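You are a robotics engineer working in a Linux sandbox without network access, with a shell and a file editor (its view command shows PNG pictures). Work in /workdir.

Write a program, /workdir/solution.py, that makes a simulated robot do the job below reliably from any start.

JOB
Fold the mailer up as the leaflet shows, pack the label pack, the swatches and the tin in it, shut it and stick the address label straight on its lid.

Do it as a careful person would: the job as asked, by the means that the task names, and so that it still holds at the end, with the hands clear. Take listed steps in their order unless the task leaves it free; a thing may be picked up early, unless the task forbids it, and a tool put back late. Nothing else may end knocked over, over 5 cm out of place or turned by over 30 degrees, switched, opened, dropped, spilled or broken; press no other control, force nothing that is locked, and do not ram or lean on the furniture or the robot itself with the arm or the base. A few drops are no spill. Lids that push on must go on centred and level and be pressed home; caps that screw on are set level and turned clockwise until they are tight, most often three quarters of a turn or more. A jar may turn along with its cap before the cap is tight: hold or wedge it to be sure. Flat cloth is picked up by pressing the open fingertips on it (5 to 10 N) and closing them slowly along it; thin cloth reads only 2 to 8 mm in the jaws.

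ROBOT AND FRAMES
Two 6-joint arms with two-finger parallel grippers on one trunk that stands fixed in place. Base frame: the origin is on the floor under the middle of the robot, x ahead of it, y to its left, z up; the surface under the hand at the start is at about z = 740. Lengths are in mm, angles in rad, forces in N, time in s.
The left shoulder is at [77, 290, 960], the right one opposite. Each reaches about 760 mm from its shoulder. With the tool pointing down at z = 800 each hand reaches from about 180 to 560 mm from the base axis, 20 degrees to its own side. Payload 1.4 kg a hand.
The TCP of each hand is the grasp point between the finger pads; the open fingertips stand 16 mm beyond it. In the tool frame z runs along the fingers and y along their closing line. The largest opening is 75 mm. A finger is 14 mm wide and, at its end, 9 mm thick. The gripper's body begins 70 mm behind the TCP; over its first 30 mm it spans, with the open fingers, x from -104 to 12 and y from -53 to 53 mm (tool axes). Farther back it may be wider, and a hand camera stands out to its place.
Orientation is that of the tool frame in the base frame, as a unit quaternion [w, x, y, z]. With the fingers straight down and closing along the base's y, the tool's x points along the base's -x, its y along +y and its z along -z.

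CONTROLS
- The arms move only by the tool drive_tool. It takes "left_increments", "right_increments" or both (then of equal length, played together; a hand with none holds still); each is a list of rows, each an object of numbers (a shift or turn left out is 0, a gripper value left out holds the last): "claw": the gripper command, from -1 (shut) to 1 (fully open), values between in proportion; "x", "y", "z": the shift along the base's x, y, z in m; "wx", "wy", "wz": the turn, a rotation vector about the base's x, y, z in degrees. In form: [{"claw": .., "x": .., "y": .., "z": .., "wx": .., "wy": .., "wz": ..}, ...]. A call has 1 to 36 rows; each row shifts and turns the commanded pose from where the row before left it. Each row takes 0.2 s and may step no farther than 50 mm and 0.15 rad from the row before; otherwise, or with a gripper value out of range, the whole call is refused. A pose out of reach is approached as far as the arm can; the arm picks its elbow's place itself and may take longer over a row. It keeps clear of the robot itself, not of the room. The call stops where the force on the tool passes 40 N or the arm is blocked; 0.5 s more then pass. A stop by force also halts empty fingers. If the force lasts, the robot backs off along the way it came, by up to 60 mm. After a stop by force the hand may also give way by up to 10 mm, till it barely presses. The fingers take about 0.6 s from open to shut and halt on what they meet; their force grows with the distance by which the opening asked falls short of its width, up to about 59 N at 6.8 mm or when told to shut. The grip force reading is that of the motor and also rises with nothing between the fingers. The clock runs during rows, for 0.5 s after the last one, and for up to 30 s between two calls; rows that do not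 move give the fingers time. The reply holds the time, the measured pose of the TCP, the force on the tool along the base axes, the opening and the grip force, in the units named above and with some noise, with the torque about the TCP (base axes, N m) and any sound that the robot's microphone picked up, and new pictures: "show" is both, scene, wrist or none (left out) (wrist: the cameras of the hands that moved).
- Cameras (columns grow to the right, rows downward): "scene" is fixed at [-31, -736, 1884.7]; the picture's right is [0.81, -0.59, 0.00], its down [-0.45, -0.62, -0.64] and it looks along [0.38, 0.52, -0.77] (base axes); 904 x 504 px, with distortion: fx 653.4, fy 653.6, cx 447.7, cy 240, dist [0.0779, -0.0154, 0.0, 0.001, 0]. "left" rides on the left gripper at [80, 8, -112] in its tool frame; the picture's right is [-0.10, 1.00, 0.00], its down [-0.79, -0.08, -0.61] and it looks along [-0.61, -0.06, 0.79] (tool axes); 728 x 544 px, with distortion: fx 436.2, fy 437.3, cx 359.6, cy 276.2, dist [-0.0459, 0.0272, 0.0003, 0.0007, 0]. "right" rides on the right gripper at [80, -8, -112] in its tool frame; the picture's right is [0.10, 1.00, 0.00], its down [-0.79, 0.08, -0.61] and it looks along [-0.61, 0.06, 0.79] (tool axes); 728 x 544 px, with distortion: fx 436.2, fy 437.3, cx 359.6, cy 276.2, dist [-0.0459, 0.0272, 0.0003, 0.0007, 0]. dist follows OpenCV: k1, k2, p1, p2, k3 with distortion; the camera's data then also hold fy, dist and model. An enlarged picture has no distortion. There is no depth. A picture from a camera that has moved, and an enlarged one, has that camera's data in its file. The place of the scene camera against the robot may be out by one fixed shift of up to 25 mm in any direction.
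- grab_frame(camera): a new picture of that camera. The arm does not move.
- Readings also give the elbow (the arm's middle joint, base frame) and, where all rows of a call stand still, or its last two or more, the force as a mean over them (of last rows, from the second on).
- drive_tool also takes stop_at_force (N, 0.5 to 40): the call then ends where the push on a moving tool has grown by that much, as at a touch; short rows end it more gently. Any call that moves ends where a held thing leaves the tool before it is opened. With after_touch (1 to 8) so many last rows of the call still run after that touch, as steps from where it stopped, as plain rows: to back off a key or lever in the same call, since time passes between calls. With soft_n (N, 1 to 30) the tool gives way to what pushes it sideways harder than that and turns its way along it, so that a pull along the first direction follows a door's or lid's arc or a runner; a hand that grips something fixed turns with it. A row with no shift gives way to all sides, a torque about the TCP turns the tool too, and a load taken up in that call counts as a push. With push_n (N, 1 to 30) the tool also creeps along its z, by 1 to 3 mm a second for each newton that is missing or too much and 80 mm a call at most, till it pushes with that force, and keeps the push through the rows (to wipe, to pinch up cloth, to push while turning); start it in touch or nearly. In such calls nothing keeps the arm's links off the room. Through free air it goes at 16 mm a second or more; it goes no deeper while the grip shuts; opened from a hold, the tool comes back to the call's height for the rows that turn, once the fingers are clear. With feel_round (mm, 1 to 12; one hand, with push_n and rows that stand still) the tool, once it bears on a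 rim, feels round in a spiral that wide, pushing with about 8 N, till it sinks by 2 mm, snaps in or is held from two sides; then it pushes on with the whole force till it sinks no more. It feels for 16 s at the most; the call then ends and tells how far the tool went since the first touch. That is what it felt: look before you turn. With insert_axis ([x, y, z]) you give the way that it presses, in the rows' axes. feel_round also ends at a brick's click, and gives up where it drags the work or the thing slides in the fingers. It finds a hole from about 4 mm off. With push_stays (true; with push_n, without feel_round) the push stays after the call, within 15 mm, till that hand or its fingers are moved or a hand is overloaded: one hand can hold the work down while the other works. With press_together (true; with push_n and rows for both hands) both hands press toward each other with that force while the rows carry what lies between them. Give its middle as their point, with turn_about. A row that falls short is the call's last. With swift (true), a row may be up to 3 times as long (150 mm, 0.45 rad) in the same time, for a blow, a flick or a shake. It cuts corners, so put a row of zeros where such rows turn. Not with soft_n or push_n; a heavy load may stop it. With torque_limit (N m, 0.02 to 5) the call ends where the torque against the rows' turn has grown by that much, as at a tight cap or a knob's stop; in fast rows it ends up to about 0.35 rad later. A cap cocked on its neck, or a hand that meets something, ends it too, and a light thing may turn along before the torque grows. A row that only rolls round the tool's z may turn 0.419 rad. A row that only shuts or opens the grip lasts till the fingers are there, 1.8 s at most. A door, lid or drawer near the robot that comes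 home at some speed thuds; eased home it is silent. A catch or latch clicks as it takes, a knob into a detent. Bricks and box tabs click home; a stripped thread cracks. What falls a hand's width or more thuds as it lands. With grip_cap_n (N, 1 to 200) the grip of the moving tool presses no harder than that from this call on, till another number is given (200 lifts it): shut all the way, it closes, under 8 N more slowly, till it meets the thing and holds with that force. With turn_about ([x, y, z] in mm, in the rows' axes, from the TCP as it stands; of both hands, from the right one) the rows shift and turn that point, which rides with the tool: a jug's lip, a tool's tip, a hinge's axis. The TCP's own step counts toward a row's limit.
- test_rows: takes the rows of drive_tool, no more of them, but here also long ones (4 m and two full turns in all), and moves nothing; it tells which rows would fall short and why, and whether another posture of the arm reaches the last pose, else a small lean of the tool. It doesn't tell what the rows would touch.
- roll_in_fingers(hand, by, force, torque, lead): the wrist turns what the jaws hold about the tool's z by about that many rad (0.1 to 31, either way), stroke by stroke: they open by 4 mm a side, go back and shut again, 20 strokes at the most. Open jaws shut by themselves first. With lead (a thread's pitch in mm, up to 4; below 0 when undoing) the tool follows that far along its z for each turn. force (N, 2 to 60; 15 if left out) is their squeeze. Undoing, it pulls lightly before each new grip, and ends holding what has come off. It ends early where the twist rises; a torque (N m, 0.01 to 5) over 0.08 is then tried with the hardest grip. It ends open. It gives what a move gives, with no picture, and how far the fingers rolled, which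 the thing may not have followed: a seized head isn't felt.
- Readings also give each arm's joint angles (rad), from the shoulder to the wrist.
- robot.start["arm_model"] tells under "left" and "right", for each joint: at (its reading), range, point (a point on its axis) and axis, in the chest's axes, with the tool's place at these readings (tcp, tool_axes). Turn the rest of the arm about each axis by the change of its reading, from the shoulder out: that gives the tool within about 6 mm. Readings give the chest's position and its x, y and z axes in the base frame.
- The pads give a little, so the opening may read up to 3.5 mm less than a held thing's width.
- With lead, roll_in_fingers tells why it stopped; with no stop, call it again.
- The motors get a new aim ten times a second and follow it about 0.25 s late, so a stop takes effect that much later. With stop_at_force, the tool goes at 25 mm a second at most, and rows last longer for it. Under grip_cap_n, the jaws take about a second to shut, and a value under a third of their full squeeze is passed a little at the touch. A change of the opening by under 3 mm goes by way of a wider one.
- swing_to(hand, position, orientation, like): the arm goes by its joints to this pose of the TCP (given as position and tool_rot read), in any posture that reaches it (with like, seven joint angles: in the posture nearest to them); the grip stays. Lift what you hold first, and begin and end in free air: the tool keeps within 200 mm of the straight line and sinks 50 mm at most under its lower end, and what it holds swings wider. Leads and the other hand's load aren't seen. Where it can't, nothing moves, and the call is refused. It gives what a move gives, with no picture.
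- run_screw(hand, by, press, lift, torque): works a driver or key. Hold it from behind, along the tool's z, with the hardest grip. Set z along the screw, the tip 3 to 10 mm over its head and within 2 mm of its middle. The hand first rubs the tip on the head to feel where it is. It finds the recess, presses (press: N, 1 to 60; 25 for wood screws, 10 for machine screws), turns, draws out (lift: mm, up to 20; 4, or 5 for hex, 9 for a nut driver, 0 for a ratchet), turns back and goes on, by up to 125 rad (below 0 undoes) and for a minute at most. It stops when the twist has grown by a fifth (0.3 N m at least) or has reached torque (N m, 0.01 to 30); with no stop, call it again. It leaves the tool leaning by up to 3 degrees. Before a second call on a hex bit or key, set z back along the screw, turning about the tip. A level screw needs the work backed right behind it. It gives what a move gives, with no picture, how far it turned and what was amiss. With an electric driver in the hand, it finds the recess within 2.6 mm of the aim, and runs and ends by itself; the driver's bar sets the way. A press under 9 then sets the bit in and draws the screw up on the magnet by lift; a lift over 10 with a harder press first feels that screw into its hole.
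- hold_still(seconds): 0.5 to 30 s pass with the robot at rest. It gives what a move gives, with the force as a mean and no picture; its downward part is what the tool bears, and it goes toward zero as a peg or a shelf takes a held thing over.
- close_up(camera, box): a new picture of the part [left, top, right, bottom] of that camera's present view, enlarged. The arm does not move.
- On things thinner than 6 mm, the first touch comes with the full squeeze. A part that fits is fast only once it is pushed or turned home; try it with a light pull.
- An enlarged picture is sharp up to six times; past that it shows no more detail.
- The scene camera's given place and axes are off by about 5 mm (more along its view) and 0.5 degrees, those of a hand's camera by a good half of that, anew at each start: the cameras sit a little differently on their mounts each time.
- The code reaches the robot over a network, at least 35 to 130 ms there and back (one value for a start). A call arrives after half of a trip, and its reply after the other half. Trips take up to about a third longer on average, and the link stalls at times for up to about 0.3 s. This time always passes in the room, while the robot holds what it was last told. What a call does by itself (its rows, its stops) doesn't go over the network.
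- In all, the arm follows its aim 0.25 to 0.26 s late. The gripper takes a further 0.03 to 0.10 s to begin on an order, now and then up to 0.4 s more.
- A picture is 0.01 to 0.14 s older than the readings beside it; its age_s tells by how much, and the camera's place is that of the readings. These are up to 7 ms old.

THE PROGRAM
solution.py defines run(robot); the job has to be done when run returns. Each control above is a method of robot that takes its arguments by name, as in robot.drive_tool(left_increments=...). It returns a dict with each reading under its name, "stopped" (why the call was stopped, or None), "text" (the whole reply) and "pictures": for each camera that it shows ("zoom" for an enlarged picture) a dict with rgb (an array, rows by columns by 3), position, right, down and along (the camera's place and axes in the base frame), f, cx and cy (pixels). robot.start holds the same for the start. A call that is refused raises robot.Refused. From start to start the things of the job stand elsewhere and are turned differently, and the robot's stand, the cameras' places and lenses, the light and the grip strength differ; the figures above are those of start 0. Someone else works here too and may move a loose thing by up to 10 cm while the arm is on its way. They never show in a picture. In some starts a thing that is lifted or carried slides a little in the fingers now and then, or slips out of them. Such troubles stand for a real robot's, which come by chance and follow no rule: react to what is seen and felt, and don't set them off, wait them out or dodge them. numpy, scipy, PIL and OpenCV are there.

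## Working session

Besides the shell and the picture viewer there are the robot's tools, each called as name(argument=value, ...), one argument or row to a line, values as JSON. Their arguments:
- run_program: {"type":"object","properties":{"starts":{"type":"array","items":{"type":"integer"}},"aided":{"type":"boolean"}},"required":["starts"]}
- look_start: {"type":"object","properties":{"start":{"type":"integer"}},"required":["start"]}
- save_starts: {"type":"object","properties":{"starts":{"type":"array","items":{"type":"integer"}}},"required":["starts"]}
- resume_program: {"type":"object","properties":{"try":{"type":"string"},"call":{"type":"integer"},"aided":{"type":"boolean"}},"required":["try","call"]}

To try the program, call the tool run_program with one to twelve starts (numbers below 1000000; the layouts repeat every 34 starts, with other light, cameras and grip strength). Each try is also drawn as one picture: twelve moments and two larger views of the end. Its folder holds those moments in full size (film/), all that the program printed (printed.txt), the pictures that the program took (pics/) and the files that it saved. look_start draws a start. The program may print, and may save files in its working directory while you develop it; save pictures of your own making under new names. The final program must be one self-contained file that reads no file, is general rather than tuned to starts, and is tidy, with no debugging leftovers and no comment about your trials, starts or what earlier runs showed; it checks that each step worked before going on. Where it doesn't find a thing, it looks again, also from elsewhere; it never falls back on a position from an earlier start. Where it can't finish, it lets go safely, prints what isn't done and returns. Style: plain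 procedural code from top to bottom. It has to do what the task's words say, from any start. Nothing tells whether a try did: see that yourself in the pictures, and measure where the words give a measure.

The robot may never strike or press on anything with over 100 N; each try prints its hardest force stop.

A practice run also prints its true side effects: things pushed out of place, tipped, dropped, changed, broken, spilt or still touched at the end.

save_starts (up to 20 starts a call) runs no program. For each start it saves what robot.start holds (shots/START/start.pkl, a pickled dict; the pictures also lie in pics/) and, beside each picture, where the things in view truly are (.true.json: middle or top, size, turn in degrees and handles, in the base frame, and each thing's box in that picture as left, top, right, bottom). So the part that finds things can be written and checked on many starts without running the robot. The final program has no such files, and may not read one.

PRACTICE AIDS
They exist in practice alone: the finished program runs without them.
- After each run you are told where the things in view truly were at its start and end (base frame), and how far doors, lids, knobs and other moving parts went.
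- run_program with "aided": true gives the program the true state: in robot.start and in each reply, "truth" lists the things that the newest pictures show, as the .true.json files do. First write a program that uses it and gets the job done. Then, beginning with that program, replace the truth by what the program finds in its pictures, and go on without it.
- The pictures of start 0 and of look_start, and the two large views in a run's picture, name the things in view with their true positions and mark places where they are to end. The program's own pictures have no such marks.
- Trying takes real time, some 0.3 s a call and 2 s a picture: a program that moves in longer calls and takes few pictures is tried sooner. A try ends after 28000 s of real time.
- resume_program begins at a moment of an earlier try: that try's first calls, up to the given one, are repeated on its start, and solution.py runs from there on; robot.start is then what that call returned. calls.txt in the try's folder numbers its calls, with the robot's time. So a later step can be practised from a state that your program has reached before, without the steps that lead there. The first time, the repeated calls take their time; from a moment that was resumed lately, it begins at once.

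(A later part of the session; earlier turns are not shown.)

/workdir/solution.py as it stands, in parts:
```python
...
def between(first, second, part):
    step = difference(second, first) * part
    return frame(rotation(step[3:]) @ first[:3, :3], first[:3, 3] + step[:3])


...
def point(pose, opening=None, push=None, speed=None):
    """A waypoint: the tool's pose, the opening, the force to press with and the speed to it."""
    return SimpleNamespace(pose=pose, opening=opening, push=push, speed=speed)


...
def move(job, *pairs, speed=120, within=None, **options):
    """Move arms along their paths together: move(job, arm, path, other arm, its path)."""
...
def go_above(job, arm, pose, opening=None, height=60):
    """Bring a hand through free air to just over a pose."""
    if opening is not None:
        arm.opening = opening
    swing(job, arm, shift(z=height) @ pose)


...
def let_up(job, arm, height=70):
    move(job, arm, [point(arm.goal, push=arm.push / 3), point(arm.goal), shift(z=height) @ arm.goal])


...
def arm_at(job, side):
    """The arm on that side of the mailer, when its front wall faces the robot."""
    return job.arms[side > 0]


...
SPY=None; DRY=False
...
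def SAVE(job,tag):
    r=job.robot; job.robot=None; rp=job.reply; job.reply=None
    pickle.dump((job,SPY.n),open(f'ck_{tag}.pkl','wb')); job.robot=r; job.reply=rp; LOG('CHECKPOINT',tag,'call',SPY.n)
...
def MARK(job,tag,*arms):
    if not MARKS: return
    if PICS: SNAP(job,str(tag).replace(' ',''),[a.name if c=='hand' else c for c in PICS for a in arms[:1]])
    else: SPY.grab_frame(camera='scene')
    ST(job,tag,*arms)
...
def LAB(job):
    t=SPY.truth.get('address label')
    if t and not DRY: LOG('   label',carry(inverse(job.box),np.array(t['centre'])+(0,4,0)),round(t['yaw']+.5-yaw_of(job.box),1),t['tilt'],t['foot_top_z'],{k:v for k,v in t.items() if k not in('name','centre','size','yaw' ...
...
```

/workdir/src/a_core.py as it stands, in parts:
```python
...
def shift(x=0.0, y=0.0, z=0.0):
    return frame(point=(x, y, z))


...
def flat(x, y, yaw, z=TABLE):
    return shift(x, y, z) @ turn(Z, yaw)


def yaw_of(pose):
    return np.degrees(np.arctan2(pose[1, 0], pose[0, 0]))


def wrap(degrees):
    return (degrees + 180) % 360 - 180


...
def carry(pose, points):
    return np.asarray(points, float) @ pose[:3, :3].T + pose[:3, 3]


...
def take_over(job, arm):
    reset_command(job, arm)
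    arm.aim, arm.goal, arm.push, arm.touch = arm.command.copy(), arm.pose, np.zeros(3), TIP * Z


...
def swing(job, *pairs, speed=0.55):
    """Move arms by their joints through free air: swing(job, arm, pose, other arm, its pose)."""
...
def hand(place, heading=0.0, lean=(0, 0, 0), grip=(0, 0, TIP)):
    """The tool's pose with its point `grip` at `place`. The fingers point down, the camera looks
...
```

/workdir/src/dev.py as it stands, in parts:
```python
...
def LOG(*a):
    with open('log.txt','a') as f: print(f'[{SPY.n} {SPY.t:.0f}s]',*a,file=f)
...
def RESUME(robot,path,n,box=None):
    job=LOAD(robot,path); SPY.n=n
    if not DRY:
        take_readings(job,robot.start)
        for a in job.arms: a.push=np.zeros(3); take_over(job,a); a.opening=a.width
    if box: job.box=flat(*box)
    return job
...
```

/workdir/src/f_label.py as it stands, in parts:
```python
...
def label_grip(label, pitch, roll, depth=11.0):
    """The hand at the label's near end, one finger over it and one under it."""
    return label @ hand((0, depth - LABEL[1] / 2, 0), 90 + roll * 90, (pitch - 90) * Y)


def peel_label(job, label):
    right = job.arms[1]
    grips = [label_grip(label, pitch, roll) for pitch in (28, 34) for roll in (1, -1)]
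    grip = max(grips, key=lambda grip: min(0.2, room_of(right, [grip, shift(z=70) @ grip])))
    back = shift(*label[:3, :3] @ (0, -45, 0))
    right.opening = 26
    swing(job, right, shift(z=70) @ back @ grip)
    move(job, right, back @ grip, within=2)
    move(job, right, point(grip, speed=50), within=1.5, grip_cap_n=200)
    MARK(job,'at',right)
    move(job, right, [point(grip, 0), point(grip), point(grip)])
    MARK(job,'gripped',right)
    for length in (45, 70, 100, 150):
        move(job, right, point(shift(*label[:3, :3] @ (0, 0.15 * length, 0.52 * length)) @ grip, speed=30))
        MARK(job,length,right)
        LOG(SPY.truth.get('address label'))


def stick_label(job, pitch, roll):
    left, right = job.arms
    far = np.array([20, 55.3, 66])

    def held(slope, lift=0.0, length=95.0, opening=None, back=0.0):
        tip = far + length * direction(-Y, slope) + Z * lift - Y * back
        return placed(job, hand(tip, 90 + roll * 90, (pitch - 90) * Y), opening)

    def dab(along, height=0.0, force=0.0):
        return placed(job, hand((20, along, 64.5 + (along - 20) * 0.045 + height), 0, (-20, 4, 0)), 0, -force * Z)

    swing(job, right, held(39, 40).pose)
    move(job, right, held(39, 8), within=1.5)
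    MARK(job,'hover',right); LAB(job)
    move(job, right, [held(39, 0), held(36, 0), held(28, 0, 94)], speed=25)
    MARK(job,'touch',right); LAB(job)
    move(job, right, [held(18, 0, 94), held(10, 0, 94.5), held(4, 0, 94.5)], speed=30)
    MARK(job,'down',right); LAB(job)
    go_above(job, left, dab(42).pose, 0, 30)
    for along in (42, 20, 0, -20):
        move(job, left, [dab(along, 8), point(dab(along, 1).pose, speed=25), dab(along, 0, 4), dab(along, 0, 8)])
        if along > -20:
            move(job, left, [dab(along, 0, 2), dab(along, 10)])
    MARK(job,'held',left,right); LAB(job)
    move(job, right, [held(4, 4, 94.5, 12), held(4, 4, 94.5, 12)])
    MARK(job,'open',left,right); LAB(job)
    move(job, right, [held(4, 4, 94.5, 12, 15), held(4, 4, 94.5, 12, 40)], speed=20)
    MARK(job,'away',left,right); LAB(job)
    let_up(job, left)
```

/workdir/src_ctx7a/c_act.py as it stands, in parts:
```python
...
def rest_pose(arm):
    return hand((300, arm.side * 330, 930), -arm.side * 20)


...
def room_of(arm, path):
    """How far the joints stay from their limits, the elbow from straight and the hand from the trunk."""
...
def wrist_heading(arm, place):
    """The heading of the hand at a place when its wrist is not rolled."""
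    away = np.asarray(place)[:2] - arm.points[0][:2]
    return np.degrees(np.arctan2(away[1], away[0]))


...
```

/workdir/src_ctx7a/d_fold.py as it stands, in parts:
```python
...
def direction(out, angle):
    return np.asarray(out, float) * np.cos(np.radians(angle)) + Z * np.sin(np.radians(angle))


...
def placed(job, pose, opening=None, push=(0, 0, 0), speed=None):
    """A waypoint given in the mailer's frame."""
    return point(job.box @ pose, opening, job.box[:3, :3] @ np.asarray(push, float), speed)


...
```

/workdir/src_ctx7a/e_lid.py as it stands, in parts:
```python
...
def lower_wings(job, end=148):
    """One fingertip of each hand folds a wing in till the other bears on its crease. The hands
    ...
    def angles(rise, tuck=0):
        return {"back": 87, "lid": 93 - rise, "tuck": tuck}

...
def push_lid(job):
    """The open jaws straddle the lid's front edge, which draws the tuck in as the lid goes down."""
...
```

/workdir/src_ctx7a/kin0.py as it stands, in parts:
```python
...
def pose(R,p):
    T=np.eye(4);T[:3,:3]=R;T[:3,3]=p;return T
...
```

```bash
cd /workdir && cat src/e_lid.py src/b_vis.py
```

```text
# ---------------------------------------------------------------- packing and shutting

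def pick(job, arm, place, yaw, lean):
    """Grip a thing across its short side, with the hand leaning back along it."""
    def grasp(heading):
        return on_table(hand((*place, 0), heading, carry(turn(Z, heading), -lean * X)), 0, 2.5)

    heading = wrist_heading(arm, place)
    poses = [grasp(heading)] if yaw is None else [grasp(yaw), grasp(yaw + 180)]
    pose = max(poses, key=lambda pose: room_of(arm, [pose]))
    go_above(job, arm, pose, 75, 60)
    move(job, arm, shift(z=22) @ pose, within=2, grip_cap_n=30)
    move(job, arm, [point(pose, speed=40), point(pose, 0), point(pose)])
    move(job, arm, shift(z=25) @ pose)
    return arm.width


def lay_in(job, arm, down, final, heading, lean):
    """Lower what the hand holds into the mailer and push it along the floor to its place."""
    def pose(across, height):
        return on_table(job.box @ hand((across, -3, 0), heading, -lean * Y), 0, CARD + height)

    width = arm.width
    beside = shift(*job.box[:3, :3] @ (-arm.side * 130, -45, 0)) @ pose(down, 100)
    swing(job, arm, shift(z=75) @ arm.goal)
    swing(job, arm, beside)
    move(job, arm, [pose(down, 90), pose(down, 72)], within=2.5)
    move(job, arm, [pose(down, 25), point(pose(down, 5), speed=50), point(pose(final, 5), speed=40)])
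    MARK(job,'in',arm)
    move(job, arm, [point(pose(final, 3.5)), point(pose(final, 3.5), width + 8), point(pose(final, 3.5)),
                    point(pose(final, 30), speed=60), pose(final, 95), beside])
    swing(job, arm, rest_pose(arm))


def on_panel(name, angles, pose):
    """A pose given on a panel as it lay in the flat blank, for these angles of the creases."""
    return panel_pose(name, angles) @ pose


def crease_wings(job):
    """Both hands take a wing each and bend it forward, so that the two turns cancel."""
    def grip(side, angle):
        upright = panel_pose("lid", {"back": 90})
        pose = inverse(upright) @ hand(carry(upright, (side * 121, 190, CARD / 2)), 90 + side * 90, side * 56 * X)
        return job.box @ panel_pose(("wing", side), {**job.angles, ("wing", side): angle}) @ pose

    def both(make_path):
        return [item for side in (-1, 1) for item in (arm_at(job, side), make_path(side))]

    for arm in job.arms:
        arm.opening = 36
    swing(job, *both(lambda side: grip(side, 0) @ shift(z=-42)))
    move(job, *both(lambda side: point(grip(side, 0), speed=70)), within=2.5, grip_cap_n=200)
    move(job, *both(lambda side: point(grip(side, 0), 0)))
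    MARK(job,'gripped',*job.arms)
    move(job, *both(lambda side: [grip(side, angle) for angle in (20, 40, 60, 73)]))
    MARK(job,'bent',*job.arms)
    move(job, *both(lambda side: [grip(side, 58), grip(side, 40), point(grip(side, 40), 36), point(grip(side, 40)),
                                  grip(side, 40) @ shift(z=-50)]))


def wing_way(job, side, wing, lid, clamp=0.0, back_off=0.0):
    upright = panel_pose("lid", {"back": 90})
    panel = panel_pose(("wing", side), {"back": 90, ("wing", side): wing})
    pose = turn(Z, -side * 4) @ turn(X, np.interp(lid, [84, 140, 180], [-12, -23, -55])) @ hand((0, 0, 0), 90 + side * 90, side * 50 * X)
    corners = carry(pose, [(x, y, TIP) for x in (-7, 7) for y in (-17, 17)])
    corner = corners[np.argmin(corners @ (side * X + Y))]
    place = carry(panel, (side * 127, 207, -back_off))
    lowered = panel_pose("lid", {"back": job.angles["back"], "lid": lid - job.angles["back"]}) @ inverse(upright)
    tipped = lid - job.angles["back"] - job.angles["lid"]
    push = (panel[:3, 2] * min(2.5, (wing - job.angles["wing", side]) / 14) - side * clamp * X
            - Z * clamp * 0.55 * np.sin(np.radians(lid)) - Y * spring(175, tipped) / 150)
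    return placed(job, lowered @ shift(*place - corner) @ pose, 27, lowered[:3, :3] @ push * (not back_off))


def lower_wings(job, end=148):
    """One fingertip of each hand folds a wing in till the other bears on its crease. The hands
    then draw the lid down between them, till the side walls hold the wings."""
    def way(*values):
        return wing_way(job, *values)

    def both(make_path):
        return [item for side in (-1, 1) for item in (arm_at(job, side), make_path(side))]

    lid = job.angles["back"] + job.angles["lid"]
    for arm in job.arms:
        arm.opening = 27
    swing(job, *both(lambda side: way(side, job.angles["wing", side], lid, 0, 12).pose @ shift(z=-40)))
    move(job, *both(lambda side: way(side, job.angles["wing", side], lid, 0, 12)), within=2.5)
    move(job, *both(lambda side: [way(side, wing, lid) for wing in (50, 65, 80, 93)]), speed=60)
    MARK(job,'in',*job.arms)
    move(job, *both(lambda side: [way(side, 94, lid, 3), way(side, 94, lid, 7)]), speed=60)
    MARK(job,'clamp',*job.arms)
    for angle in np.linspace(lid, end, 5)[1:]:
        move(job, *both(lambda side: way(side, 94, angle, 7)), speed=60)
        MARK(job,round(angle),*job.arms)
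    end -= 18
    move(job, *both(lambda side: [way(side, 94, end, 7), way(side, 94, end, 2), way(side, 90, end, 0, 12),
                                  way(side, 90, end, 0, 12).pose @ shift(z=-40)]), speed=60)


def touching(job, name, angles, place, pose, opening, force, drag=0.0, gap=0.0):
    """The waypoint at which a hand turned like `pose` presses on a panel's outer face with the
    rim of its fingertips, and drags along the panel toward its far edge."""
    panel = panel_pose(name, angles)
    corners = carry(pose, [(x, y * (opening / 2 + 6), TIP) for x in (-7, 7) for y in (-1, 1)])
    depths = corners @ panel[:3, 2]
    corner = corners[depths > depths.max() - 1.5].mean(0)
    return placed(job, shift(*carry(panel, (*place, -gap)) - corner) @ pose, opening,
                  force * panel[:3, 2] + drag * panel[:3, 1])


def shut_lid(job):
    """The left hand eases the lid down while the right one folds the tuck in behind the front wall."""
    left, right = job.arms

    def angles(rise, tuck=0):
        return {"back": 87, "lid": 93 - rise, "tuck": tuck}

    def on_lid(rise, force, gap=0.0):
        return touching(job, "lid", angles(rise), (-58, 167), hand((0, 0, 0), 0, (-52, 6, 0)), 0,
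                        force, -force * 0.5 * np.sin(np.radians(rise)), gap)

    def on_tuck(rise, tuck, gap=0.0):
        force = 0 if gap else spring(164, tuck) / 38
        return touching(job, "tuck", angles(rise, tuck), (25, 274), hand((0, 0, 0), 90, (22, -18, 0)), 0, force, 0, gap)

    rise = 180 - job.angles["back"] - job.angles["lid"]
    left.opening = right.opening = 0
    start = on_lid(rise, 0, 14).pose
    swing(job, left, start @ shift(z=-80))
    move(job, left, start, within=3)
    move(job, left, [on_lid(rise, 0), on_lid(58, 2)], speed=40)
    MARK(job,58,left)
    move(job, left, [on_lid(48, 3.5), on_lid(36, 4.5)], speed=40)
    MARK(job,36,left)
    go_above(job, right, on_tuck(36, 0, 25).pose, 0, 30)
    move(job, right, on_tuck(36, 0, 15), within=3)
    for stages in (((36, 0), (35, 20), (35, 40)), ((35, 60), (35, 80)), ((35, 95), (35, 108)), ((28, 106), (21, 103))):
        move(job, left, [on_lid(rise, 4) for rise, _ in stages], right, [on_tuck(*stage) for stage in stages], speed=60)
        MARK(job,stages[-1],left,right)
    move(job, left, [on_lid(18, 8), on_lid(14, 9), on_lid(10, 10)],
         right, [on_tuck(21, 97, 3), on_tuck(27, 90, 12), shift(z=60) @ on_tuck(27, 90, 12).pose], speed=60)
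    MARK(job,'out',left,right)
    home = touching(job, "lid", angles(0), (25, 220), hand((0, 0, 0), 90, (22, -18, 0)), 0, 12)
    move(job, right, shift(z=40) @ home.pose)
    move(job, left, on_lid(0, 8), right, point(home.pose, push=-4 * Z), speed=40)
    move(job, right, home)
    MARK(job,'home',left,right)
    move(job, left, [point(left.goal), left.goal @ shift(z=-70)])
    let_up(job, right)


def fold_tuck(job):
    """The left hand holds the lid across a wing. The right one pushes the tuck over with one
    finger and squeezes it against the lid."""
    left, right = job.arms
    lid = panel_pose("lid", job.angles) @ shift(0, 236.4, CARD / 2) @ turn(X, -90)

    def way(angle, radius, opening, pressing=1):
        along, normal = direction(Y, 90 + angle), direction(Y, 180 + angle)
        finger = along * radius - normal * CARD / 2 + Y * np.interp(angle, [70, 110], [6.5, 0])
        pose = (shift(*finger + 18 * X) @ turn(X, np.interp(angle, [0, 50, 100], [24, 14, 0]))
                @ hand(Y * opening / 2 + 4 * Z, 180, 36 * X))
        return placed(job, lid @ pose, opening, lid[:3, :3] @ normal * pressing * spring(164, max(angle, 0)) / radius)

    def squeezing(forward, opening):
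        return placed(job, lid @ hand((18, -forward, -27), 180, 36 * X), opening)

    grip = job.box @ lid @ hand((-75, 0, -46), 0, -68 * X)
    path = [way(-20, 46, 0), way(-5, 44, 0), way(22, 44, 0), way(50, 42, 0), way(58, 41, 20), way(66, 40, 40),
            way(74, 39, 60), way(95, 38, 60), way(115, 37, 60), way(133, 36, 60)]
    left.opening, right.opening = 36, 0
    swing(job, left, grip @ shift(z=-85), right, shift(0, -140, 45) @ path[0].pose)
    move(job, left, grip, right, [shift(z=40) @ path[0].pose, path[0].pose], within=2.5, grip_cap_n=200)
    move(job, left, [point(grip, 0), point(grip), point(grip, push=-4 * Z), point(grip, push=-8 * Z)])
    MARK(job,'held',left,right)
    move(job, right, path[1:4], speed=70)
    MARK(job,50,left,right)
    move(job, right, path[4:8], speed=70)
    MARK(job,95,left,right)
    move(job, right, path[8:], speed=70)
    MARK(job,133,left,right)
    move(job, right, [squeezing(10, 44), squeezing(6, 28), squeezing(3, 14), squeezing(2, 6), squeezing(2, 0),
                      squeezing(2, 0)])
    MARK(job,'squeezed',left,right)
    move(job, right, [squeezing(6, 28), squeezing(12, 50), way(133, 36, 60, 0), way(110, 37, 60, 0), way(85, 38, 60, 0),
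                      shift(z=40) @ way(85, 38, 60).pose, shift(0, -160, 40) @ way(85, 38, 60).pose])
    move(job, left, [point(grip), point(grip, 36), point(grip), grip @ shift(z=-75)])


def push_lid(job):
    """The open jaws straddle the lid's front edge, which draws the tuck in as the lid goes down."""
    right = job.arms[1]

    def way(rise, opening, force, gap=0.0, back=86.0):
        lid = panel_pose("lid", {"back": back, "lid": 180 - back - rise})
        tilt = np.interp(rise, [0, 16, 24], [0, 22, 52 - 24]) if rise < 24 else 52 - rise
        pose = turn(X, tilt) @ hand((0, 0, 0), 180, 22 * X)
        corner = carry(pose, (0, 0, TIP)) + carry(turn(X, tilt), (-6.5, opening / 2, -2.6))
        return placed(job, shift(*carry(lid, (0, 211, -gap)) - corner) @ pose, opening, (0, 0.3 * force, -force))

    rise = 180 - job.angles["back"] - job.angles["lid"]
    right.opening = 50
    swing(job, right, shift(0, -130, 50) @ way(rise, 50, 0, 12).pose)
    move(job, right, [shift(z=35) @ way(rise, 50, 0, 12).pose, way(rise, 50, 0, 12)], within=2.5)
    move(job, right, [way(rise - 4, 44, 0.5), way(38, 32, 1.5), way(32, 30, 2)], speed=50)
    MARK(job,32,right)
    move(job, right, [way(25, 30, 2.5), way(18, 30, 3)], speed=40)
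    MARK(job,18,right)
    move(job, right, [way(16, 50, 3), way(8, 50, 3.5), way(0, 50, 4)], speed=50)
    MARK(job,0,right)
    move(job, right, [way(-2, 50, 8), way(-2, 50, 12)], speed=60)
    MARK(job,'home',right)
    move(job, right, [way(0, 50, 3), way(5, 50, 1.5), way(12, 50, 1)], speed=20)
    MARK(job,'eased',right)
    move(job, right, [way(25, 50, 0), way(40, 50, 0), way(40, 50, 0, 40)], speed=30)
# ---------------------------------------------------------------- pictures

def camera_pose(picture):
    axes = np.array([picture["right"], picture["down"], picture["along"]]).T
    return frame(Rotation.from_matrix(axes).as_matrix(), picture["position"])


def project(picture, camera, points):
    local = (points - camera[:3, 3]) @ camera[:3, :3]
    depth = np.maximum(local[..., 2], 1e-3)
    x, y = np.clip(local[..., 0] / depth, -3, 3), np.clip(local[..., 1] / depth, -3, 3)
    if "dist" in picture:
        k1, k2, p1, p2, k3 = picture["dist"]
        r = np.minimum(x * x + y * y, 1.5)
        gain = 1 + k1 * r + k2 * r ** 2 + k3 * r ** 3
        x, y = (x * gain + 2 * p1 * x * y + p2 * (r + 2 * x * x),
                y * gain + p1 * (r + 2 * y * y) + 2 * p2 * x * y)
    return np.stack([picture["f"] * x + picture["cx"],
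                     picture.get("fy", picture["f"]) * y + picture["cy"]], -1)


def sample(image, pixels, outside=np.nan):
    pixels = pixels.astype(np.float32)
    return cv2.remap(image, pixels[..., 0], pixels[..., 1], cv2.INTER_LINEAR,
                     borderMode=cv2.BORDER_CONSTANT, borderValue=(outside,) * 3)


def yellowness(rgb):
    rgb = rgb.astype(np.float32)
    return np.minimum(rgb[..., 0], rgb[..., 1] * 1.15) - rgb[..., 2]


def gripper_blocks(opening):
    """Convex blocks that hold the fingers and the plate that carries them, in the tool's frame."""
    finger = [(7, 16, 3), (-7, 16, 3), (7, -12, 8.5), (-32, -12, 8.5), (7, -35, 15), (-52, -35, 15)]
    root = [(7, -35, 15), (-52, -35, 15), (7, -64, 23), (-104, -55, 23), (-104, -64, 23)]
    blocks = [np.array([(x, side * (opening / 2 + t), z) for x, z, thick in part for t in (0, thick)])
              for side in (-1, 1) for part in (finger, root)]
    half = max(47, opening / 2 + 23)
    return blocks + [np.array([(x, y, z) for x in (-104, 10) for y in (-half, half) for z in (-58, -90)])]


def own_fingers(picture, lens, opening, margin=7):
    mask = np.zeros(picture["rgb"].shape[:2], np.uint8)
    for block in gripper_blocks(opening):
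        outline = cv2.convexHull(np.round(project(picture, lens, block)).astype(np.int32))
        cv2.fillConvexPoly(mask, outline, 1)
    return cv2.dilate(mask, np.ones((2 * margin + 1,) * 2, np.uint8)) > 0


def lens_of(arm, error=None):
    error = arm.error if error is None else error
    return frame(rotation(error[12:15]), error[15:18]) @ arm.lens


def hand_view(job, arm):
    picture = job.robot.grab_frame(camera=arm.name)["pictures"][arm.name]
    lens = lens_of(arm)
    return SimpleNamespace(picture=picture, camera=arm.pose @ lens, arm=arm,
                           joints=arm.joints.copy(), lag=arm.lag.copy(),
                           hidden=own_fingers(picture, lens, arm.width))


# ---------------------------------------------------------------- the blank

# Half of the outline. The mailer's x runs along its long side, its y toward the lid.
HALF_OUTLINE = [
    (0, -110.8), (5, -112.2), (9, -116.2), (11, -121.6), (95, -121.6), (95, -119.8), (124.6, -117.5),
    (149.3, -103.7), (149.3, -66), (145.4, -62.2), (95.5, -62.2), (95.5, -59), (98.3, -59), (103, -60.2),
    (161.3, -60.2), (161.3, -56), (168, -55.8), (228.2, -53), (228.2, -42), (231, -40), (231, -22),
    (228.2, -20), (228.2, 20), (231, 22), (231, 40), (228.2, 42), (228.2, 53), (168, 55.8), (161.3, 56),
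    (161.3, 60.2), (103, 60.2), (98.3, 59), (95.5, 59), (95.5, 62.2), (145.4, 62.2), (149.3, 66),
    (149.3, 103.7), (124.6, 117.5), (95, 119.8), (95, 121.8), (87.3, 121.8), (87.3, 124.6), (95, 125.6),
    (104, 129.6), (114, 136.7), (122, 146.2), (132, 159.3), (140.4, 172.6), (140.4, 210.6), (87.3, 229.4),
    (87.3, 236.2), (82.2, 236.2), (82.2, 271.3), (80.5, 278.3), (75.5, 286.3), (68, 290.8), (60, 292.6)]
OUTLINE = np.array(HALF_OUTLINE + [(-x, y) for x, y in HALF_OUTLINE[:0:-1]], float)
SLOTS = [np.array([(x - 2.3, y - 12.3), (x - 2.3, y + 12.3), (x + 2.3, y + 12.3), (x + 2.3, y - 12.3)])
         for x in (-91.3, 91.3) for y in (-30.9, 30.9)]


def edge_points(polygons, height, step=4):
    points, directions = [], []
    for polygon in polygons:
        for a, b in zip(polygon, np.roll(polygon, -1, 0)):
            length = np.linalg.norm(b - a)
            if length > 7:
                for t in np.linspace(2.5 / length, 1 - 2.5 / length, max(1, int(length / step))):
                    points.append([*(a + (b - a) * t), height])
                    directions.append([*((b - a) / length), 0])
    return np.array(points), np.array(directions)


BLANK_EDGE = edge_points([OUTLINE] + SLOTS, CARD)


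def find_edges(view, score, camera, points, directions, reach, least=25):
    """For model points on an edge, the nearby place in the picture where the score drops across it."""
    pixels = project(view.picture, camera, points)
    along = project(view.picture, camera, points + directions * 0.5) - pixels
    along /= np.linalg.norm(along, axis=1)[:, None] + 1e-9
    normals = np.c_[-along[:, 1], along[:, 0]]
    offsets = np.arange(-reach - 1, reach + 1.01, 0.5)
    values = sample(score, pixels[:, None] + normals[:, None] * offsets[None, :, None])
    drops, offsets = np.nan_to_num(values[:, :-4] - values[:, 4:]), offsets[2:-2]
    best = np.argmax(np.minimum(drops, 1.8 * least) * (1 - 0.5 * np.abs(offsets) / reach) + drops * 0.05, 1)
    weights = (np.abs(offsets - offsets[best][:, None]) <= 2.1) * np.maximum(drops, 0) ** 2
    found = pixels + normals * ((weights * offsets).sum(1) / (weights.sum(1) + 1e-9))[:, None]
    visible = np.isfinite(values[:, values.shape[1] // 2])
    return found, normals, visible & (drops[np.arange(len(best)), best] > least), visible


def card_score(view):
    score = cv2.GaussianBlur(yellowness(view.picture["rgb"]), (0, 0), 0.7)
    score[view.hidden] = np.nan
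    return score


def see_blank(view, blank, reaches=(40, 30, 20, 12, 8, 5, 3, 3)):
    """Fit the flat blank's outline in one picture. Gives the camera's pose in the blank's frame,
    the weight of that fit, and the share of the outline in view that was found."""
    points, directions = BLANK_EDGE
    score, camera = card_score(view), inverse(blank) @ view.camera
    sizes = np.array([0.1] * 3 + [1e-4] * 3)

    def nudged(change):
        return camera @ frame(rotation(change[3:]), change[:3])

    for reach in reaches:
        found, normals, good, visible = find_edges(view, score, camera, points, directions, reach)
        if good.sum() < 40:
            return camera, np.zeros((6, 6)), 0.0
        for _ in range(3):
            pixels = project(view.picture, camera, points[good])
            miss = ((found[good] - pixels) * normals[good]).sum(1)
            slope = np.stack([((project(view.picture, nudged(change), points[good]) - pixels)
                               * normals[good]).sum(1) for change in np.diag(sizes)], 1) / sizes
            trust = 1 / (1 + (5 * miss / reach) ** 2)
            weight = slope.T @ (slope * trust[:, None])
            damping = np.diag([1e-2] * 3 + [1e3] * 3) * reach
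            camera = nudged(np.linalg.solve(weight + damping, slope.T @ (trust * miss)))
    return camera, weight, (np.abs(miss) < 1).sum() / visible.sum()


def note_blank(job, view):
    """Keep a hand's view of the blank for the calibration."""
    camera, weight, share = see_blank(view, job.box)
    if share < 0.5:
        return False
    spread = np.linalg.inv(weight + 1e-6 * np.eye(6)) + np.diag([0.5] * 3 + [0.002] * 3) ** 2
    job.sightings.append(SimpleNamespace(arm=view.arm, joints=view.joints, lag=view.lag, camera=camera,
                                         root=np.linalg.cholesky(np.linalg.inv(spread)).T,
                                         placing=len(job.placings) - 1))
    return True


def calibrate(job):
    """Fit both arms' errors and the blank's places to all sightings so far."""
    def misses(values):
        errors = dict(zip(HANDS, values[:36].reshape(2, 18) * ERROR_SPREAD))
        places = values[36:].reshape(-1, 3)
        result = [values[:36], (places - np.array(job.placings)).ravel() / 50]
        for seen in job.sightings:
            error = errors[seen.arm.name]
            model = true_pose(seen.arm, seen.joints, seen.lag, error) @ lens_of(seen.arm, error)
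            gap = inverse(flat(*places[seen.placing]) @ seen.camera) @ model
            result.append(seen.root @ np.r_[gap[:3, 3], rotation_vector(gap[:3, :3])])
        return np.concatenate(result)

    guess = np.r_[np.ravel([arm.error / ERROR_SPREAD for arm in job.arms]), np.ravel(job.placings)]
    fit = least_squares(misses, guess, max_nfev=5, x_scale=1.0)
    job.placings = list(fit.x[36:].reshape(-1, 3))
    job.box = flat(*job.placings[-1])
    for arm, error in zip(job.arms, fit.x[:36].reshape(2, 18)):
        arm.error = error * ERROR_SPREAD
        arm.pose = true_pose(arm, arm.joints, arm.lag)
        arm.goal = true_pose(arm, arm.aim, arm.lag)
    return np.sqrt(np.mean(fit.fun[36 + 3 * len(job.placings):] ** 2))
```

```bash
cd /workdir && cat tools/dry.py && cat src/x14.py && cat > src/x14.py <<'EOF'
def run(robot):
    job=RESUME(robot,'/workdir/runs/076_start7/ck_i.pkl',519); L,R=job.arms
    print(R.pose[:3,:3], job.box[:3,3], yaw_of(job.box))
    far = np.array([20, 55.3, 66])
    for bx in ((393,-19,-92),(410,-19,-90),(430,-19,-90),(430,-60,-80),(400,-60,-80),(400,-100,-80)):
      job.box=flat(*bx)
      for roll in (1,-1):
        o=[]
        for pitch in (20,28,35,42,50):
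            def held(slope, lift=0.0, length=95.0, opening=None, back=0.0):
                tip = far + length * direction(-Y, slope) + Z * lift - Y * back
                return placed(job, hand(tip, 90 + roll * 90, (pitch - 90) * Y), opening)
            o.append((round(room_of(R,[held(pitch+11,15)]),2),round(room_of(R,[held(4,4,back=30)]),2)))
        print(bx,roll,np.array(o).tolist())
EOF
./mk x14.py && python3 tools/dry.py 7 2>&1 | tail -20
```

```text
"""Kinematic dry run of solution.py: reach, joint limits, table and hand-hand clearance."""
import sys,pickle,json,os,copy,numpy as np
from scipy.spatial import cKDTree
s=int(sys.argv[1]) if len(sys.argv)>1 else 7
G={'__name__':'sol'};exec(compile(open('/workdir/solution.py').read(),'solution.py','exec'),G);globals().update({k:v for k,v in G.items() if not k.startswith('__')})
st=pickle.load(open(f'/workdir/shots/{s}/start.pkl','rb'))
st['truth']=json.load(open(f'/workdir/shots/{s}/pics/000_scene.true.json'))['things']
def cloud(a,q,w):
    T,ax,pt=chain(a,q);P=[]
    for b in gripper_blocks(w):
        for i in range(len(b)):
            for j in range(i): P.append(np.linspace(b[i],b[j],7))
    P=[np.c_[carry(T,np.vstack(P)),np.zeros(sum(map(len,P)))]]
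    def cap(p,q,r): P.append(np.c_[np.linspace(p,q,10),np.full(10,r)])
    cap(carry(T,[-44,0,-110]),carry(T,[-44,0,-175]),30);cap(carry(T,[0,0,-120]),carry(T,[80,0,-120]),8);cap(carry(T,[82,0,-120]),carry(T,[83,0,-120]),20)
    wc=carry(T,[-44,0,-167]);o=unit(np.cross(ax[3],unit(pt[3]-wc)));o*=np.sign(o@(pt[4]-wc))
    cap(wc,wc+o*62,35);cap(wc,pt[3],38);cap(pt[3],pt[2]+Z*40,40);cap(pt[2],pt[1],42)
    return np.vstack(P)
class Mock:
    class Refused(Exception): pass
    def __init__(m):
        m.start=st;m.a={h:make_arm(st,h) for h in HANDS};m.q={h:m.a[h].zero.copy() for h in HANDS};m.c={h:m.a[h].zero.copy() for h in HANDS};m.T={h:m.a[h].tool.copy() for h in HANDS};m.w={h:75. for h in HANDS};m.t=0;m.n=0;m.hist=[]
    def rep(m,**k):
        r={'stopped':None,'text':'','time':m.t,'pictures':{}}
        for h in HANDS:
            T=chain(m.a[h],m.q[h])[0];x,y,z,w=Rotation.from_matrix(T[:3,:3]).as_quat()
            r.update({h+'_position':list(T[:3,3]),h+'_tool_rot':[w,x,y,z],h+'_joint angles':list(np.insert(m.q[h],2,0)),h+'_width':m.w[h],h+'_wrist_force':[0,0,0],h+'_grasp_force':0})
        r.update(k);return r
    def sync(m):
        job=G.get('DRYJOB')
        if job:
            for a in job.arms: m.q[a.name]=a.joints.copy();m.c[a.name]=a.command.copy();m.T[a.name]=chain(a,a.command)[0];m.w[a.name]=a.opening
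            G['DRYJOB']=None
    def swing_to(m,hand,position,orientation): m.sync();m.T[hand]=chain(m.a[hand],m.q[hand])[0];return m.rep()
    def drive_tool(m,**k):
        import traceback;fn='/'.join(f.name for f in traceback.extract_stack() if f.name not in('<module>','run','move','send','g','drive_tool','swing'));m.sync();n=len(k.get('left_increments') or k.get('right_increments'));dm=999;zm=999;lim=''
        for i in range(n):
            for h in HANDS:
                if h+'_increments' in k:
                    r=k[h+'_increments'][i];T=m.T[h];m.T[h]=T=frame(rotation(np.radians([r['wx'],r['wy'],r['wz']]))@T[:3,:3],T[:3,3]+1000*np.array([r['x'],r['y'],r['z']]));m.w[h]=(r['claw']+1)*37.5
                    m.c[h],e=solve(m.a[h],T,m.c[h]);m.q[h]=np.clip(m.q[h],m.c[h]-FRICTION[1],m.c[h]+FRICTION[0])
                    mg=np.minimum(m.c[h]-m.a[h].limits[:,0],m.a[h].limits[:,1]-m.c[h]);mg[2]=min(m.c[h][2]-0.35,3.05-m.c[h][2])
                    if mg.min()<0.08: lim=f' LIMIT {h} j{mg.argmin()+1} {mg.min():.2f}'
            m.t+=.2
            if i%2==0 or i==n-1:
                A,B=[cloud(m.a[h],m.q[h],m.w[h]) for h in HANDS]
                A2,B2=A[::3],B[::3];D=(np.linalg.norm(A2[:,None,:3]-B2[None,:,:3],axis=2)-A2[:,None,3]-B2[None,:,3]);d=D.min()
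                if d<dm: dm=d;ij=np.unravel_index(D.argmin(),D.shape);wh=' '.join(str(np.round(carry(inverse(chain(m.a[h],m.q[h])[0]),C[k,:3])).astype(int)) for h,C,k in zip(HANDS,(A2,B2),ij))
                for h,C in zip(HANDS,(A,B)):
                    body=np.linalg.norm(C[:,:3]-chain(m.a[h],m.q[h])[0][:3,3],axis=1)>50
                    zm=min(zm,(C[body,2]-C[body,3]).min()-740)
                    pl=((C[:,0]-C[:,3]<140)&(C[:,2]-C[:,3]<905)&(C[:,2]+C[:,3]>850))[:-10]
                    if pl.any(): lim+=' PLATE'
        m.t+=.6
        if dm<24 or (zm<8 and 'pinch_up' not in fn) or lim: G['LOG'](f'!! {fn} hands {dm:.0f} {wh if dm<24 else str()} table {zm:.0f}{lim[:30]}')
        return m.rep()
    def hold_still(m,**k): return m.rep()
    def grab_frame(m,camera): return {'text':'','pictures':{camera:dict(st['pictures'][camera],rgb=st['pictures'][camera]['rgb']*0)}}
    def close_up(m,camera,box): return {'text':'','pictures':{'zoom':dict(st['pictures'][camera],rgb=st['pictures'][camera]['rgb']*0)}}
os.makedirs('/tmp/dry',exist_ok=True);os.chdir('/tmp/dry');os.system('rm -f /tmp/dry/*')
_L=G['LOAD']
def L2(robot,path):
    job=_L(robot,path);G['DRYJOB']=job;robot.a={a.name:a for a in job.arms};robot.sync();return job
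G['LOAD']=L2;G['DRY']=True;G['STIFFNESS']=STIFFNESS*1e6
m=Mock()
try: G['run'](m)
finally:
    os.system("grep '!!' log.txt | cut -c1-150 | tail -30; tail -1 log.txt | cut -c1-60");print('time',round(m.t))
def lg(F,az,el,s):
    # hand pointing along the label (+y of F) turned by az, pitched down by el; closing axis in the vertical plane
    return F@shift(0,-45,0)@turn(Z,az)@hand((0,0,0),90+s*90,(0,-(90-el),0))
def run(robot):
    job=LOAD(robot,'/workdir/runs/074_start7/ck_h.pkl'); L,R=job.arms
    import json
    for s in (9,19,16,4,13,2,7,0,11,25):
        t=[t for t in json.load(open(f'/workdir/shots/{s}/pics/000_scene.true.json'))['things'] if t['name']=='address label'][0]
        F=flat(*t['centre'][:2],t['yaw'],815)
        print(s,[[round(float(max(room_of(R,[lg(F,az,el,k)]) for k in(-1,1))),1) for el in(0,10,20,30,40)] for az in(0,-45,45,-90,90)])
    for cx in(390,430,470,510,550):
        F=flat(cx,-40,-90,805)
        print(cx,[[round(float(max(room_of(R,[lg(F,az,el,k)]) for k in(-1,1))),1) for el in(0,10,20,30,40)] for az in(0,-45,45,-90,90)])
grep: log.txt: No such file or directory
tail: cannot open 'log.txt' for reading: No such file or directory
[[-0.5  0.4  0.8]
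 [ 0.9  0.2  0.4]
 [ 0.   0.9 -0.5]] [395. -15. 740.] -90.5
(393, -19, -92) 1 [[0.21, -0.08], [0.33, -0.01], [0.46, 0.06], [0.61, 0.16], [0.8, 0.28]]
(393, -19, -92) -1 [[-0.84, -1.25], [-1.01, -1.44], [-1.08, -1.52], [-1.11, -1.55], [-1.09, -1.54]]
(410, -19, -90) 1 [[0.31, 0.02], [0.43, 0.09], [0.56, 0.17], [0.71, 0.26], [0.91, 0.39]]
(410, -19, -90) -1 [[0.04, -0.92], [-0.8, -1.14], [-0.89, -1.25], [-0.93, -1.3], [-0.93, -1.31]]
(430, -19, -90) 1 [[0.45, 0.16], [0.57, 0.23], [0.7, 0.3], [0.85, 0.4], [1.03, 0.52]]
(430, -19, -90) -1 [[0.08, -0.77], [0.0, -0.99], [-0.79, -1.11], [-0.84, -1.17], [-0.86, -1.2]]
(430, -60, -80) 1 [[0.44, 0.15], [0.56, 0.22], [0.68, 0.3], [0.83, 0.39], [0.96, 0.51]]
(430, -60, -80) -1 [[0.25, -1.23], [0.27, 0.16], [0.24, 0.17], [0.23, 0.14], [0.22, 0.13]]
(400, -60, -80) 1 [[0.24, -0.05], [0.36, 0.02], [0.48, 0.1], [0.63, 0.19], [0.83, 0.31]]
(400, -60, -80) -1 [[0.16, -1.52], [0.22, 0.08], [0.2, 0.1], [0.18, 0.07], [0.18, 0.06]]
(400, -100, -80) 1 [[0.24, -0.05], [0.36, 0.02], [0.48, 0.1], [0.63, 0.19], [0.83, 0.31]]
(400, -100, -80) -1 [[0.05, -2.35], [0.17, -0.84], [0.29, 0.02], [0.28, 0.11], [0.28, 0.19]]
time 0
```

```bash
cd /workdir && cat > src/x14.py <<'EOF'
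def run(robot):
    job=RESUME(robot,'/workdir/runs/076_start7/ck_i.pkl',519); L,R=job.arms
    import json
    for s in range(34):
        t=[t for t in json.load(open(f'/workdir/shots/{s}/pics/000_scene.true.json'))['things'] if t['name']=='address label']
        if not t: continue
        t=t[0]; F=flat(*t['centre'][:2],t['yaw'],815)
        back=shift(*F[:3,:3]@(0,-45,0))
        near=carry(F,(0,-52,0)); az=wrap(t['yaw']+90-wrist_heading(R,near))
        print(s,int(np.linalg.norm(near[:2]-R.points[0][:2])),int(az),[[round(float(room_of(R,[g:=label_grip(F,p,k),back@g,shift(z=70)@g])),1) for p in(22,28,36,44)] for k in(1,-1)])
EOF
./mk x14.py && python3 tools/dry.py 7 2>&1 | tail -34
```

```text
0 515 38 [[0.0, -0.8, -1.0, -1.1], [0.6, 0.7, 0.8, 0.9]]
1 492 -12 [[0.4, 0.6, 0.7, 0.8], [0.2, 0.4, 0.4, 0.4]]
2 410 49 [[-1.8, -1.9, -1.9, -1.9], [0.4, 0.5, 0.6, 0.8]]
3 401 32 [[0.0, -0.8, -0.9, -1.0], [0.5, 0.6, 0.7, 0.7]]
4 369 28 [[-0.8, 0.0, 0.0, -0.8], [0.4, 0.4, 0.5, 0.5]]
6 461 -1 [[0.1, 0.4, 0.5, 0.6], [0.1, 0.4, 0.5, 0.6]]
7 462 47 [[-1.3, -1.5, -1.6, -1.6], [0.4, 0.5, 0.7, 0.8]]
8 478 9 [[0.2, 0.4, 0.4, 0.4], [0.3, 0.5, 0.6, 0.7]]
9 292 11 [[-5.6, -4.4, -2.0, -1.2], [-1.4, -1.1, -0.9, 0.1]]
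10 423 31 [[0.1, 0.0, -0.8, -0.8], [0.6, 0.6, 0.7, 0.8]]
11 583 15 [[0.4, 0.3, 0.3, 0.3], [0.7, 0.7, 0.8, 0.8]]
12 541 31 [[0.2, 0.1, 0.0, -0.7], [0.7, 0.8, 0.9, 0.8]]
13 389 -23 [[0.4, 0.4, 0.5, 0.5], [-1.0, 0.1, 0.1, 0.1]]
14 468 43 [[-1.0, -1.2, -1.3, -1.4], [0.5, 0.6, 0.7, 0.8]]
15 534 0 [[0.4, 0.5, 0.6, 0.6], [0.4, 0.5, 0.5, 0.6]]
16 361 38 [[-1.1, -1.3, -1.4, -1.4], [0.3, 0.4, 0.5, 0.5]]
17 549 40 [[-0.7, -0.9, -1.1, -1.2], [0.6, 0.6, 0.7, 0.6]]
18 377 -10 [[-0.8, 0.2, 0.2, 0.3], [-1.9, 0.0, 0.1, 0.2]]
19 342 0 [[-2.2, -0.9, 0.0, 0.1], [-2.1, -0.9, 0.0, 0.1]]
20 384 -18 [[0.2, 0.3, 0.4, 0.5], [-1.5, 0.1, 0.1, 0.2]]
21 530 47 [[-1.1, -1.3, -1.4, -1.5], [0.5, 0.6, 0.7, 0.6]]
22 458 13 [[0.1, 0.4, 0.3, 0.3], [0.3, 0.5, 0.6, 0.7]]
23 505 48 [[-1.2, -1.4, -1.5, -1.6], [0.5, 0.5, 0.7, 0.7]]
24 507 -4 [[0.3, 0.6, 0.6, 0.6], [0.3, 0.5, 0.5, 0.5]]
25 629 42 [[-0.7, -0.9, -1.1, -1.2], [0.3, 0.2, -0.2, -5.0]]
26 447 41 [[-1.0, -1.1, -1.3, -1.3], [0.5, 0.6, 0.7, 0.8]]
27 459 -20 [[0.4, 0.6, 0.7, 0.8], [0.2, 0.3, 0.2, 0.2]]
28 495 -1 [[0.3, 0.5, 0.6, 0.6], [0.2, 0.5, 0.5, 0.5]]
29 384 12 [[-1.8, 0.1, 0.1, 0.2], [0.0, 0.2, 0.3, 0.4]]
30 364 -1 [[-1.7, 0.0, 0.1, 0.2], [-1.9, -0.7, 0.1, 0.2]]
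31 569 16 [[0.4, 0.3, 0.3, 0.3], [0.6, 0.7, 0.8, 0.8]]
32 509 25 [[0.2, 0.2, 0.1, 0.1], [0.7, 0.9, 0.9, 1.0]]
33 460 10 [[0.1, 0.4, 0.4, 0.4], [0.2, 0.5, 0.6, 0.7]]
time 0
```

```bash
cd /workdir && cat src/x13.py; cat > src/x14.py <<'EOF'
def observe(job): pass
def run(robot):
    global MARKS
    MARKS=False
    job=RESUME(robot,'/workdir/runs/069_start7/ck_f.pkl',419); L,R=job.arms
    job.box=flat(*eval(os.environ['BOX']))
    swing(job,L,rest_pose(L),R,rest_pose(R))
    job.angles.update({'back':87,'lid':-1,('wing',1):0,('wing',-1):0})
    for f in (fold_tuck,crease_wings,lambda j:(j.angles.update({('wing',1):35,('wing',-1):35}),lower_wings(j,146)),lambda j:(j.angles.update({'lid':41}),push_lid(j)),lambda j:stick_label(j,34,-1),lambda j:stick_label(j,34,1)):
        try: f(job)
        except Trouble as e: LOG('!! EXC',f.__name__,e); [take_over(job,a) for a in job.arms]
        swing(job,L,rest_pose(L),R,rest_pose(R))
EOF
./mk x14.py; for b in "390,-10,-90" "400,-60,-78" "420,-60,-75" "420,-90,-80" "440,-40,-70"; do echo == $b; BOX=$b python3 tools/dry.py 7 2>&1 | grep -E '!!|EXC|rror' | sed -E 's/^\[[^]]*\] //' | sort | uniq -c | sort -rn | cut -c1-130 | head -8; done
```

```text
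def run(robot):
    job=LOAD(robot,'/workdir/runs/057_start7/ck_d.pkl'); SPY.n=320; L,R=job.arms
    take_readings(job,robot.start); observe(job)
    ZOOM(job,'tab',L,(90,-35,5),22)
    ZOOM(job,'top',L,(92,-45,62),25)
    ZOOM(job,'topb',L,(92,45,62),25)
    SNAP(job,'r',['right'])
== 390,-10,-90
      2 !! <lambda>/stick_label hands 11 [ 10 -47 -58] [-26 -35 -16] table 66
      2 !!  hands 41  table 86 PLATE
      1 !! EXC <lambda> the right hand cannot reach [358. -30. 915.]
      1 !! <lambda>/stick_label/let_up hands 38  table 84 PLATE PLATE PLATE
      1 !! <lambda>/stick_label hands 12 [  7 -11 -18] [-7 -9 16] table 83 PLATE PLATE PLATE PLATE
      1 !! <lambda>/stick_label hands 10 [  7 -11 -18] [-7 -9 16] table 82
      1 !! <lambda>/stick_label hands 1 [ -6  -8 -12] [  2 -27  16] table 66
== 400,-60,-78
      2 !! <lambda>/stick_label hands 15 [  0  -9 -10] [ 5 28 16] table 60
      1 !! EXC fold_tuck the right hand cannot reach [ 471. -164.  983.]
      1 !! EXC crease_wings the right hand cannot reach [ 551. -217.  916.]
      1 !! EXC <lambda> the right hand cannot reach [ 584. -222.  929.]
      1 !! <lambda>/stick_label/let_up hands 45  table 78 PLATE PLATE PLATE
      1 !! <lambda>/stick_label/let_up hands 41  table 79 PLATE PLATE PLATE
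      1 !! <lambda>/stick_label/let_up hands 41  table 79
      1 !! <lambda>/stick_label hands 9 [ 0 -9 -9] [-2 -9 16] table 78
== 420,-60,-75
      2 !! EXC <lambda> the left hand cannot reach [465. -63. 850.]
      1 !! EXC fold_tuck the right hand cannot reach [490. -70. 935.]
      1 !! EXC crease_wings the right hand cannot reach [ 579. -210.  915.]
      1 !! EXC <lambda> the right hand cannot reach [ 593. -215.  926.]
      1 !! EXC <lambda> the left hand cannot reach [465. -
== 420,-90,-80
      2 !! EXC <lambda> the left hand cannot reach [465. -97. 850.]
      1 !! EXC fold_tuck the right hand cannot reach [ 491. -105.  983.]
      1 !! EXC crease_wings the right hand cannot reach [ 551. -252.  907.]
      1 !! EXC <lambda> the right hand cannot reach [ 593. -259.  930.]
      1 !! EXC <lambda> the left hand cannot reach [465. -
== 440,-40,-70
      2 !! <lambda>/stick_label hands 14 [  0  -9 -10] [ 5 28 16] table 58
      1 !! fold_tuck hands 91  table 87 LIMIT right j3 -0.07
      1 !! fold_tuck hands 292  table 117 LIMIT right j4 0.00
      1 !! EXC fold_tuck the right hand cannot reach [506. -45. 957.]
      1 !! EXC crease_wings the right hand cannot reach [ 592. -179.  912.]
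      1 !! EXC <lambda> the right hand cannot reach [ 601. -185.  918.]
      1 !! <lambda>/stick_label/go_above hands 73  table 73 LIMIT left j3 -0.06
      1 !! <lambda>/stick_label/go_above hands 57  table 58 LIMIT left j3 -0.06
```

```bash
cd /workdir && python3 - <<'EOF'
import re
s=open('src/e_lid.py').read()
a=s.index('def on_panel'); b=s.index('def crease_wings')
s=s[:a]+s[b:]
a=s.index('def touching'); b=s.index('def fold_tuck')
s=s[:a]+s[b:]
s+='''

def shift_shut_box(job, goal):
    """Take the shut mailer between the two hands and slide it to another place."""
    def both(make_path):
        return [item for side in (-1, 1) for item in (arm_at(job, side), make_path(side))]

    def way(side, box, gap=0.0, force=0.0, height=30.0):
        pose = hand((side * (104 + gap), 0, height), 90, (side * 18, -8, 0))
        return point(box @ pose, 0, -side * force * box[:3, 0])

    for arm in job.arms:
        arm.opening = 0
    swing(job, *both(lambda side: way(side, job.box, 14, 0, 100).pose))
    move(job, *both(lambda side: way(side, job.box, 14)), within=3)
    move(job, *both(lambda side: [way(side, job.box), way(side, job.box, 0, 3.5)]), speed=50)
    move(job, *both(lambda side: [way(side, between(job.box, goal, part), 0, 3.5) for part in (0.5, 1)]), speed=70)
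    move(job, *both(lambda side: [way(side, goal), way(side, goal, 14), way(side, goal, 14, 0, 100)]))
    job.box = goal
'''
open('src/e_lid.py','w').write(s)
s=open('src/f_label.py').read()
a=s.index('def stick_label')
s=s[:a]+'''def stick_label(job, pitch, roll):
    left, right = job.arms
    far = np.array([20, 55.3, 66])

    def held(slope, lift=0.0, length=95.0, opening=None, back=0.0):
        tip = far + length * direction(-Y, slope) + Z * lift - Y * back
        return placed(job, hand(tip, 90 + roll * 90, (pitch - 90) * Y), opening)

    def dab(along, height=0.0, force=0.0):
        return placed(job, hand((20, along, 65 + (along - 20) * 0.045 + height), 0, (-32, 3, 0)), 0, -force * Z)

    swing(job, right, held(39, 40).pose)
    move(job, right, held(39, 8), within=1.5)
    MARK(job,'hover',right); LAB(job)
    move(job, right, [held(39, 0), held(36, 0), held(28, 0, 94)], speed=25)
    MARK(job,'touch',right); LAB(job)
    move(job, right, [held(18, 0, 94), held(10, 0, 94.5), held(4, 0, 94.5)], speed=30)
    MARK(job,'down',right); LAB(job)
    go_above(job, left, dab(42).pose, 0, 30)
    for along in (42, 24, 6):
        move(job, left, [dab(along, 8), point(dab(along, 1).pose, speed=25), dab(along, 0, 4), dab(along, 0, 8)])
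        if along > 6:
            move(job, left, [dab(along, 0, 2), dab(along, 10)])
    MARK(job,'held',left,right); LAB(job)
    move(job, right, [held(4, 4, 94.5, 12), held(4, 4, 94.5, 12)])
    MARK(job,'open',left,right); LAB(job)
    move(job, right, [held(4, 4, 94.5, 12, 15), held(4, 4, 94.5, 12, 40)], speed=20)
    MARK(job,'away',left,right); LAB(job)
    let_up(job, left)
'''
s=s.replace('''        MARK(job,length,right)
        LOG(SPY.truth.get('address label'))
''','').replace('''    MARK(job,'at',right)
''','')
open('src/f_label.py','w').write(s)
EOF
cat > src/x12.py <<'EOF'
def run(robot):
    global PICS
    job=RESUME(robot,'/workdir/runs/074_start7/ck_h.pkl',495); L,R=job.arms
    PICS=('scene',)
    if not DRY: observe(job)
    swing(job,L,rest_pose(L),R,rest_pose(R))
    shift_shut_box(job,flat(440,-60,-72))
    swing(job,L,rest_pose(L),R,rest_pose(R))
    if not DRY: observe(job)
    import json
    t=[t for t in json.load(open('/workdir/shots/7/pics/000_scene.true.json'))['things'] if t['name']=='address label'][0]
    peel_label(job,flat(t['centre'][0],t['centre'][1]+4,t['yaw']+.5,815))
    SAVE(job,'i')
    stick_label(job,28,-1 if (R.pose[:3,0]@Y)>0 else 1)
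    swing(job,L,rest_pose(L),R,shift(z=80)@R.goal)
    MARK(job,'free',L); LAB(job)
    SAVE(job,'j')
EOF
./mk x12.py; python3 tools/dry.py 7 2>&1 | grep -E '!!|EXC|time|rror'; grep -n "truth\|shots" runs/076_start7/solution.py 2>/dev/null | tail -3; ls runs/076_start7
```

```text
[528 46s] !! stick_label hands 36  table 67 PLATE PLATE
[530 49s] !! stick_label/let_up hands 69  table 67 PLATE PLATE PLATE
[531 50s] !!  hands 112  table 74 PLATE
time 54
1281:    t=SPY.truth; m=t['mailer']; P=[];Q=[]
1302:    m=SPY.truth.get('mailer')
1312:        if n in SPY.truth: job.angles[k]=SPY.truth[n]['now']
calls.txt
ck_i.pkl
film
film.png
log.txt
pics
printed.txt
rec.pkl
s0508_at_scene.jpg
s0510_gripped_scene.jpg
s0512_45_scene.jpg
s0514_70_scene.jpg
s0516_100_scene.jpg
s0518_150_scene.jpg
s0519_r_right.jpg
solution.py
```

```bash
cd /workdir && sed -i 's/held(4, 4, 94.5, 12, 40)\]/held(4, 4, 94.5, 12, 28)]/' src/f_label.py && ./mk x12.py; python3 tools/dry.py 7 2>&1 | grep -E '!!|EXC|time|rror'; grep -n "peel_label(job" runs/076_start7/solution.py
```

```text
time 54
1212:def peel_label(job, label):
1339:    peel_label(job,F)
```

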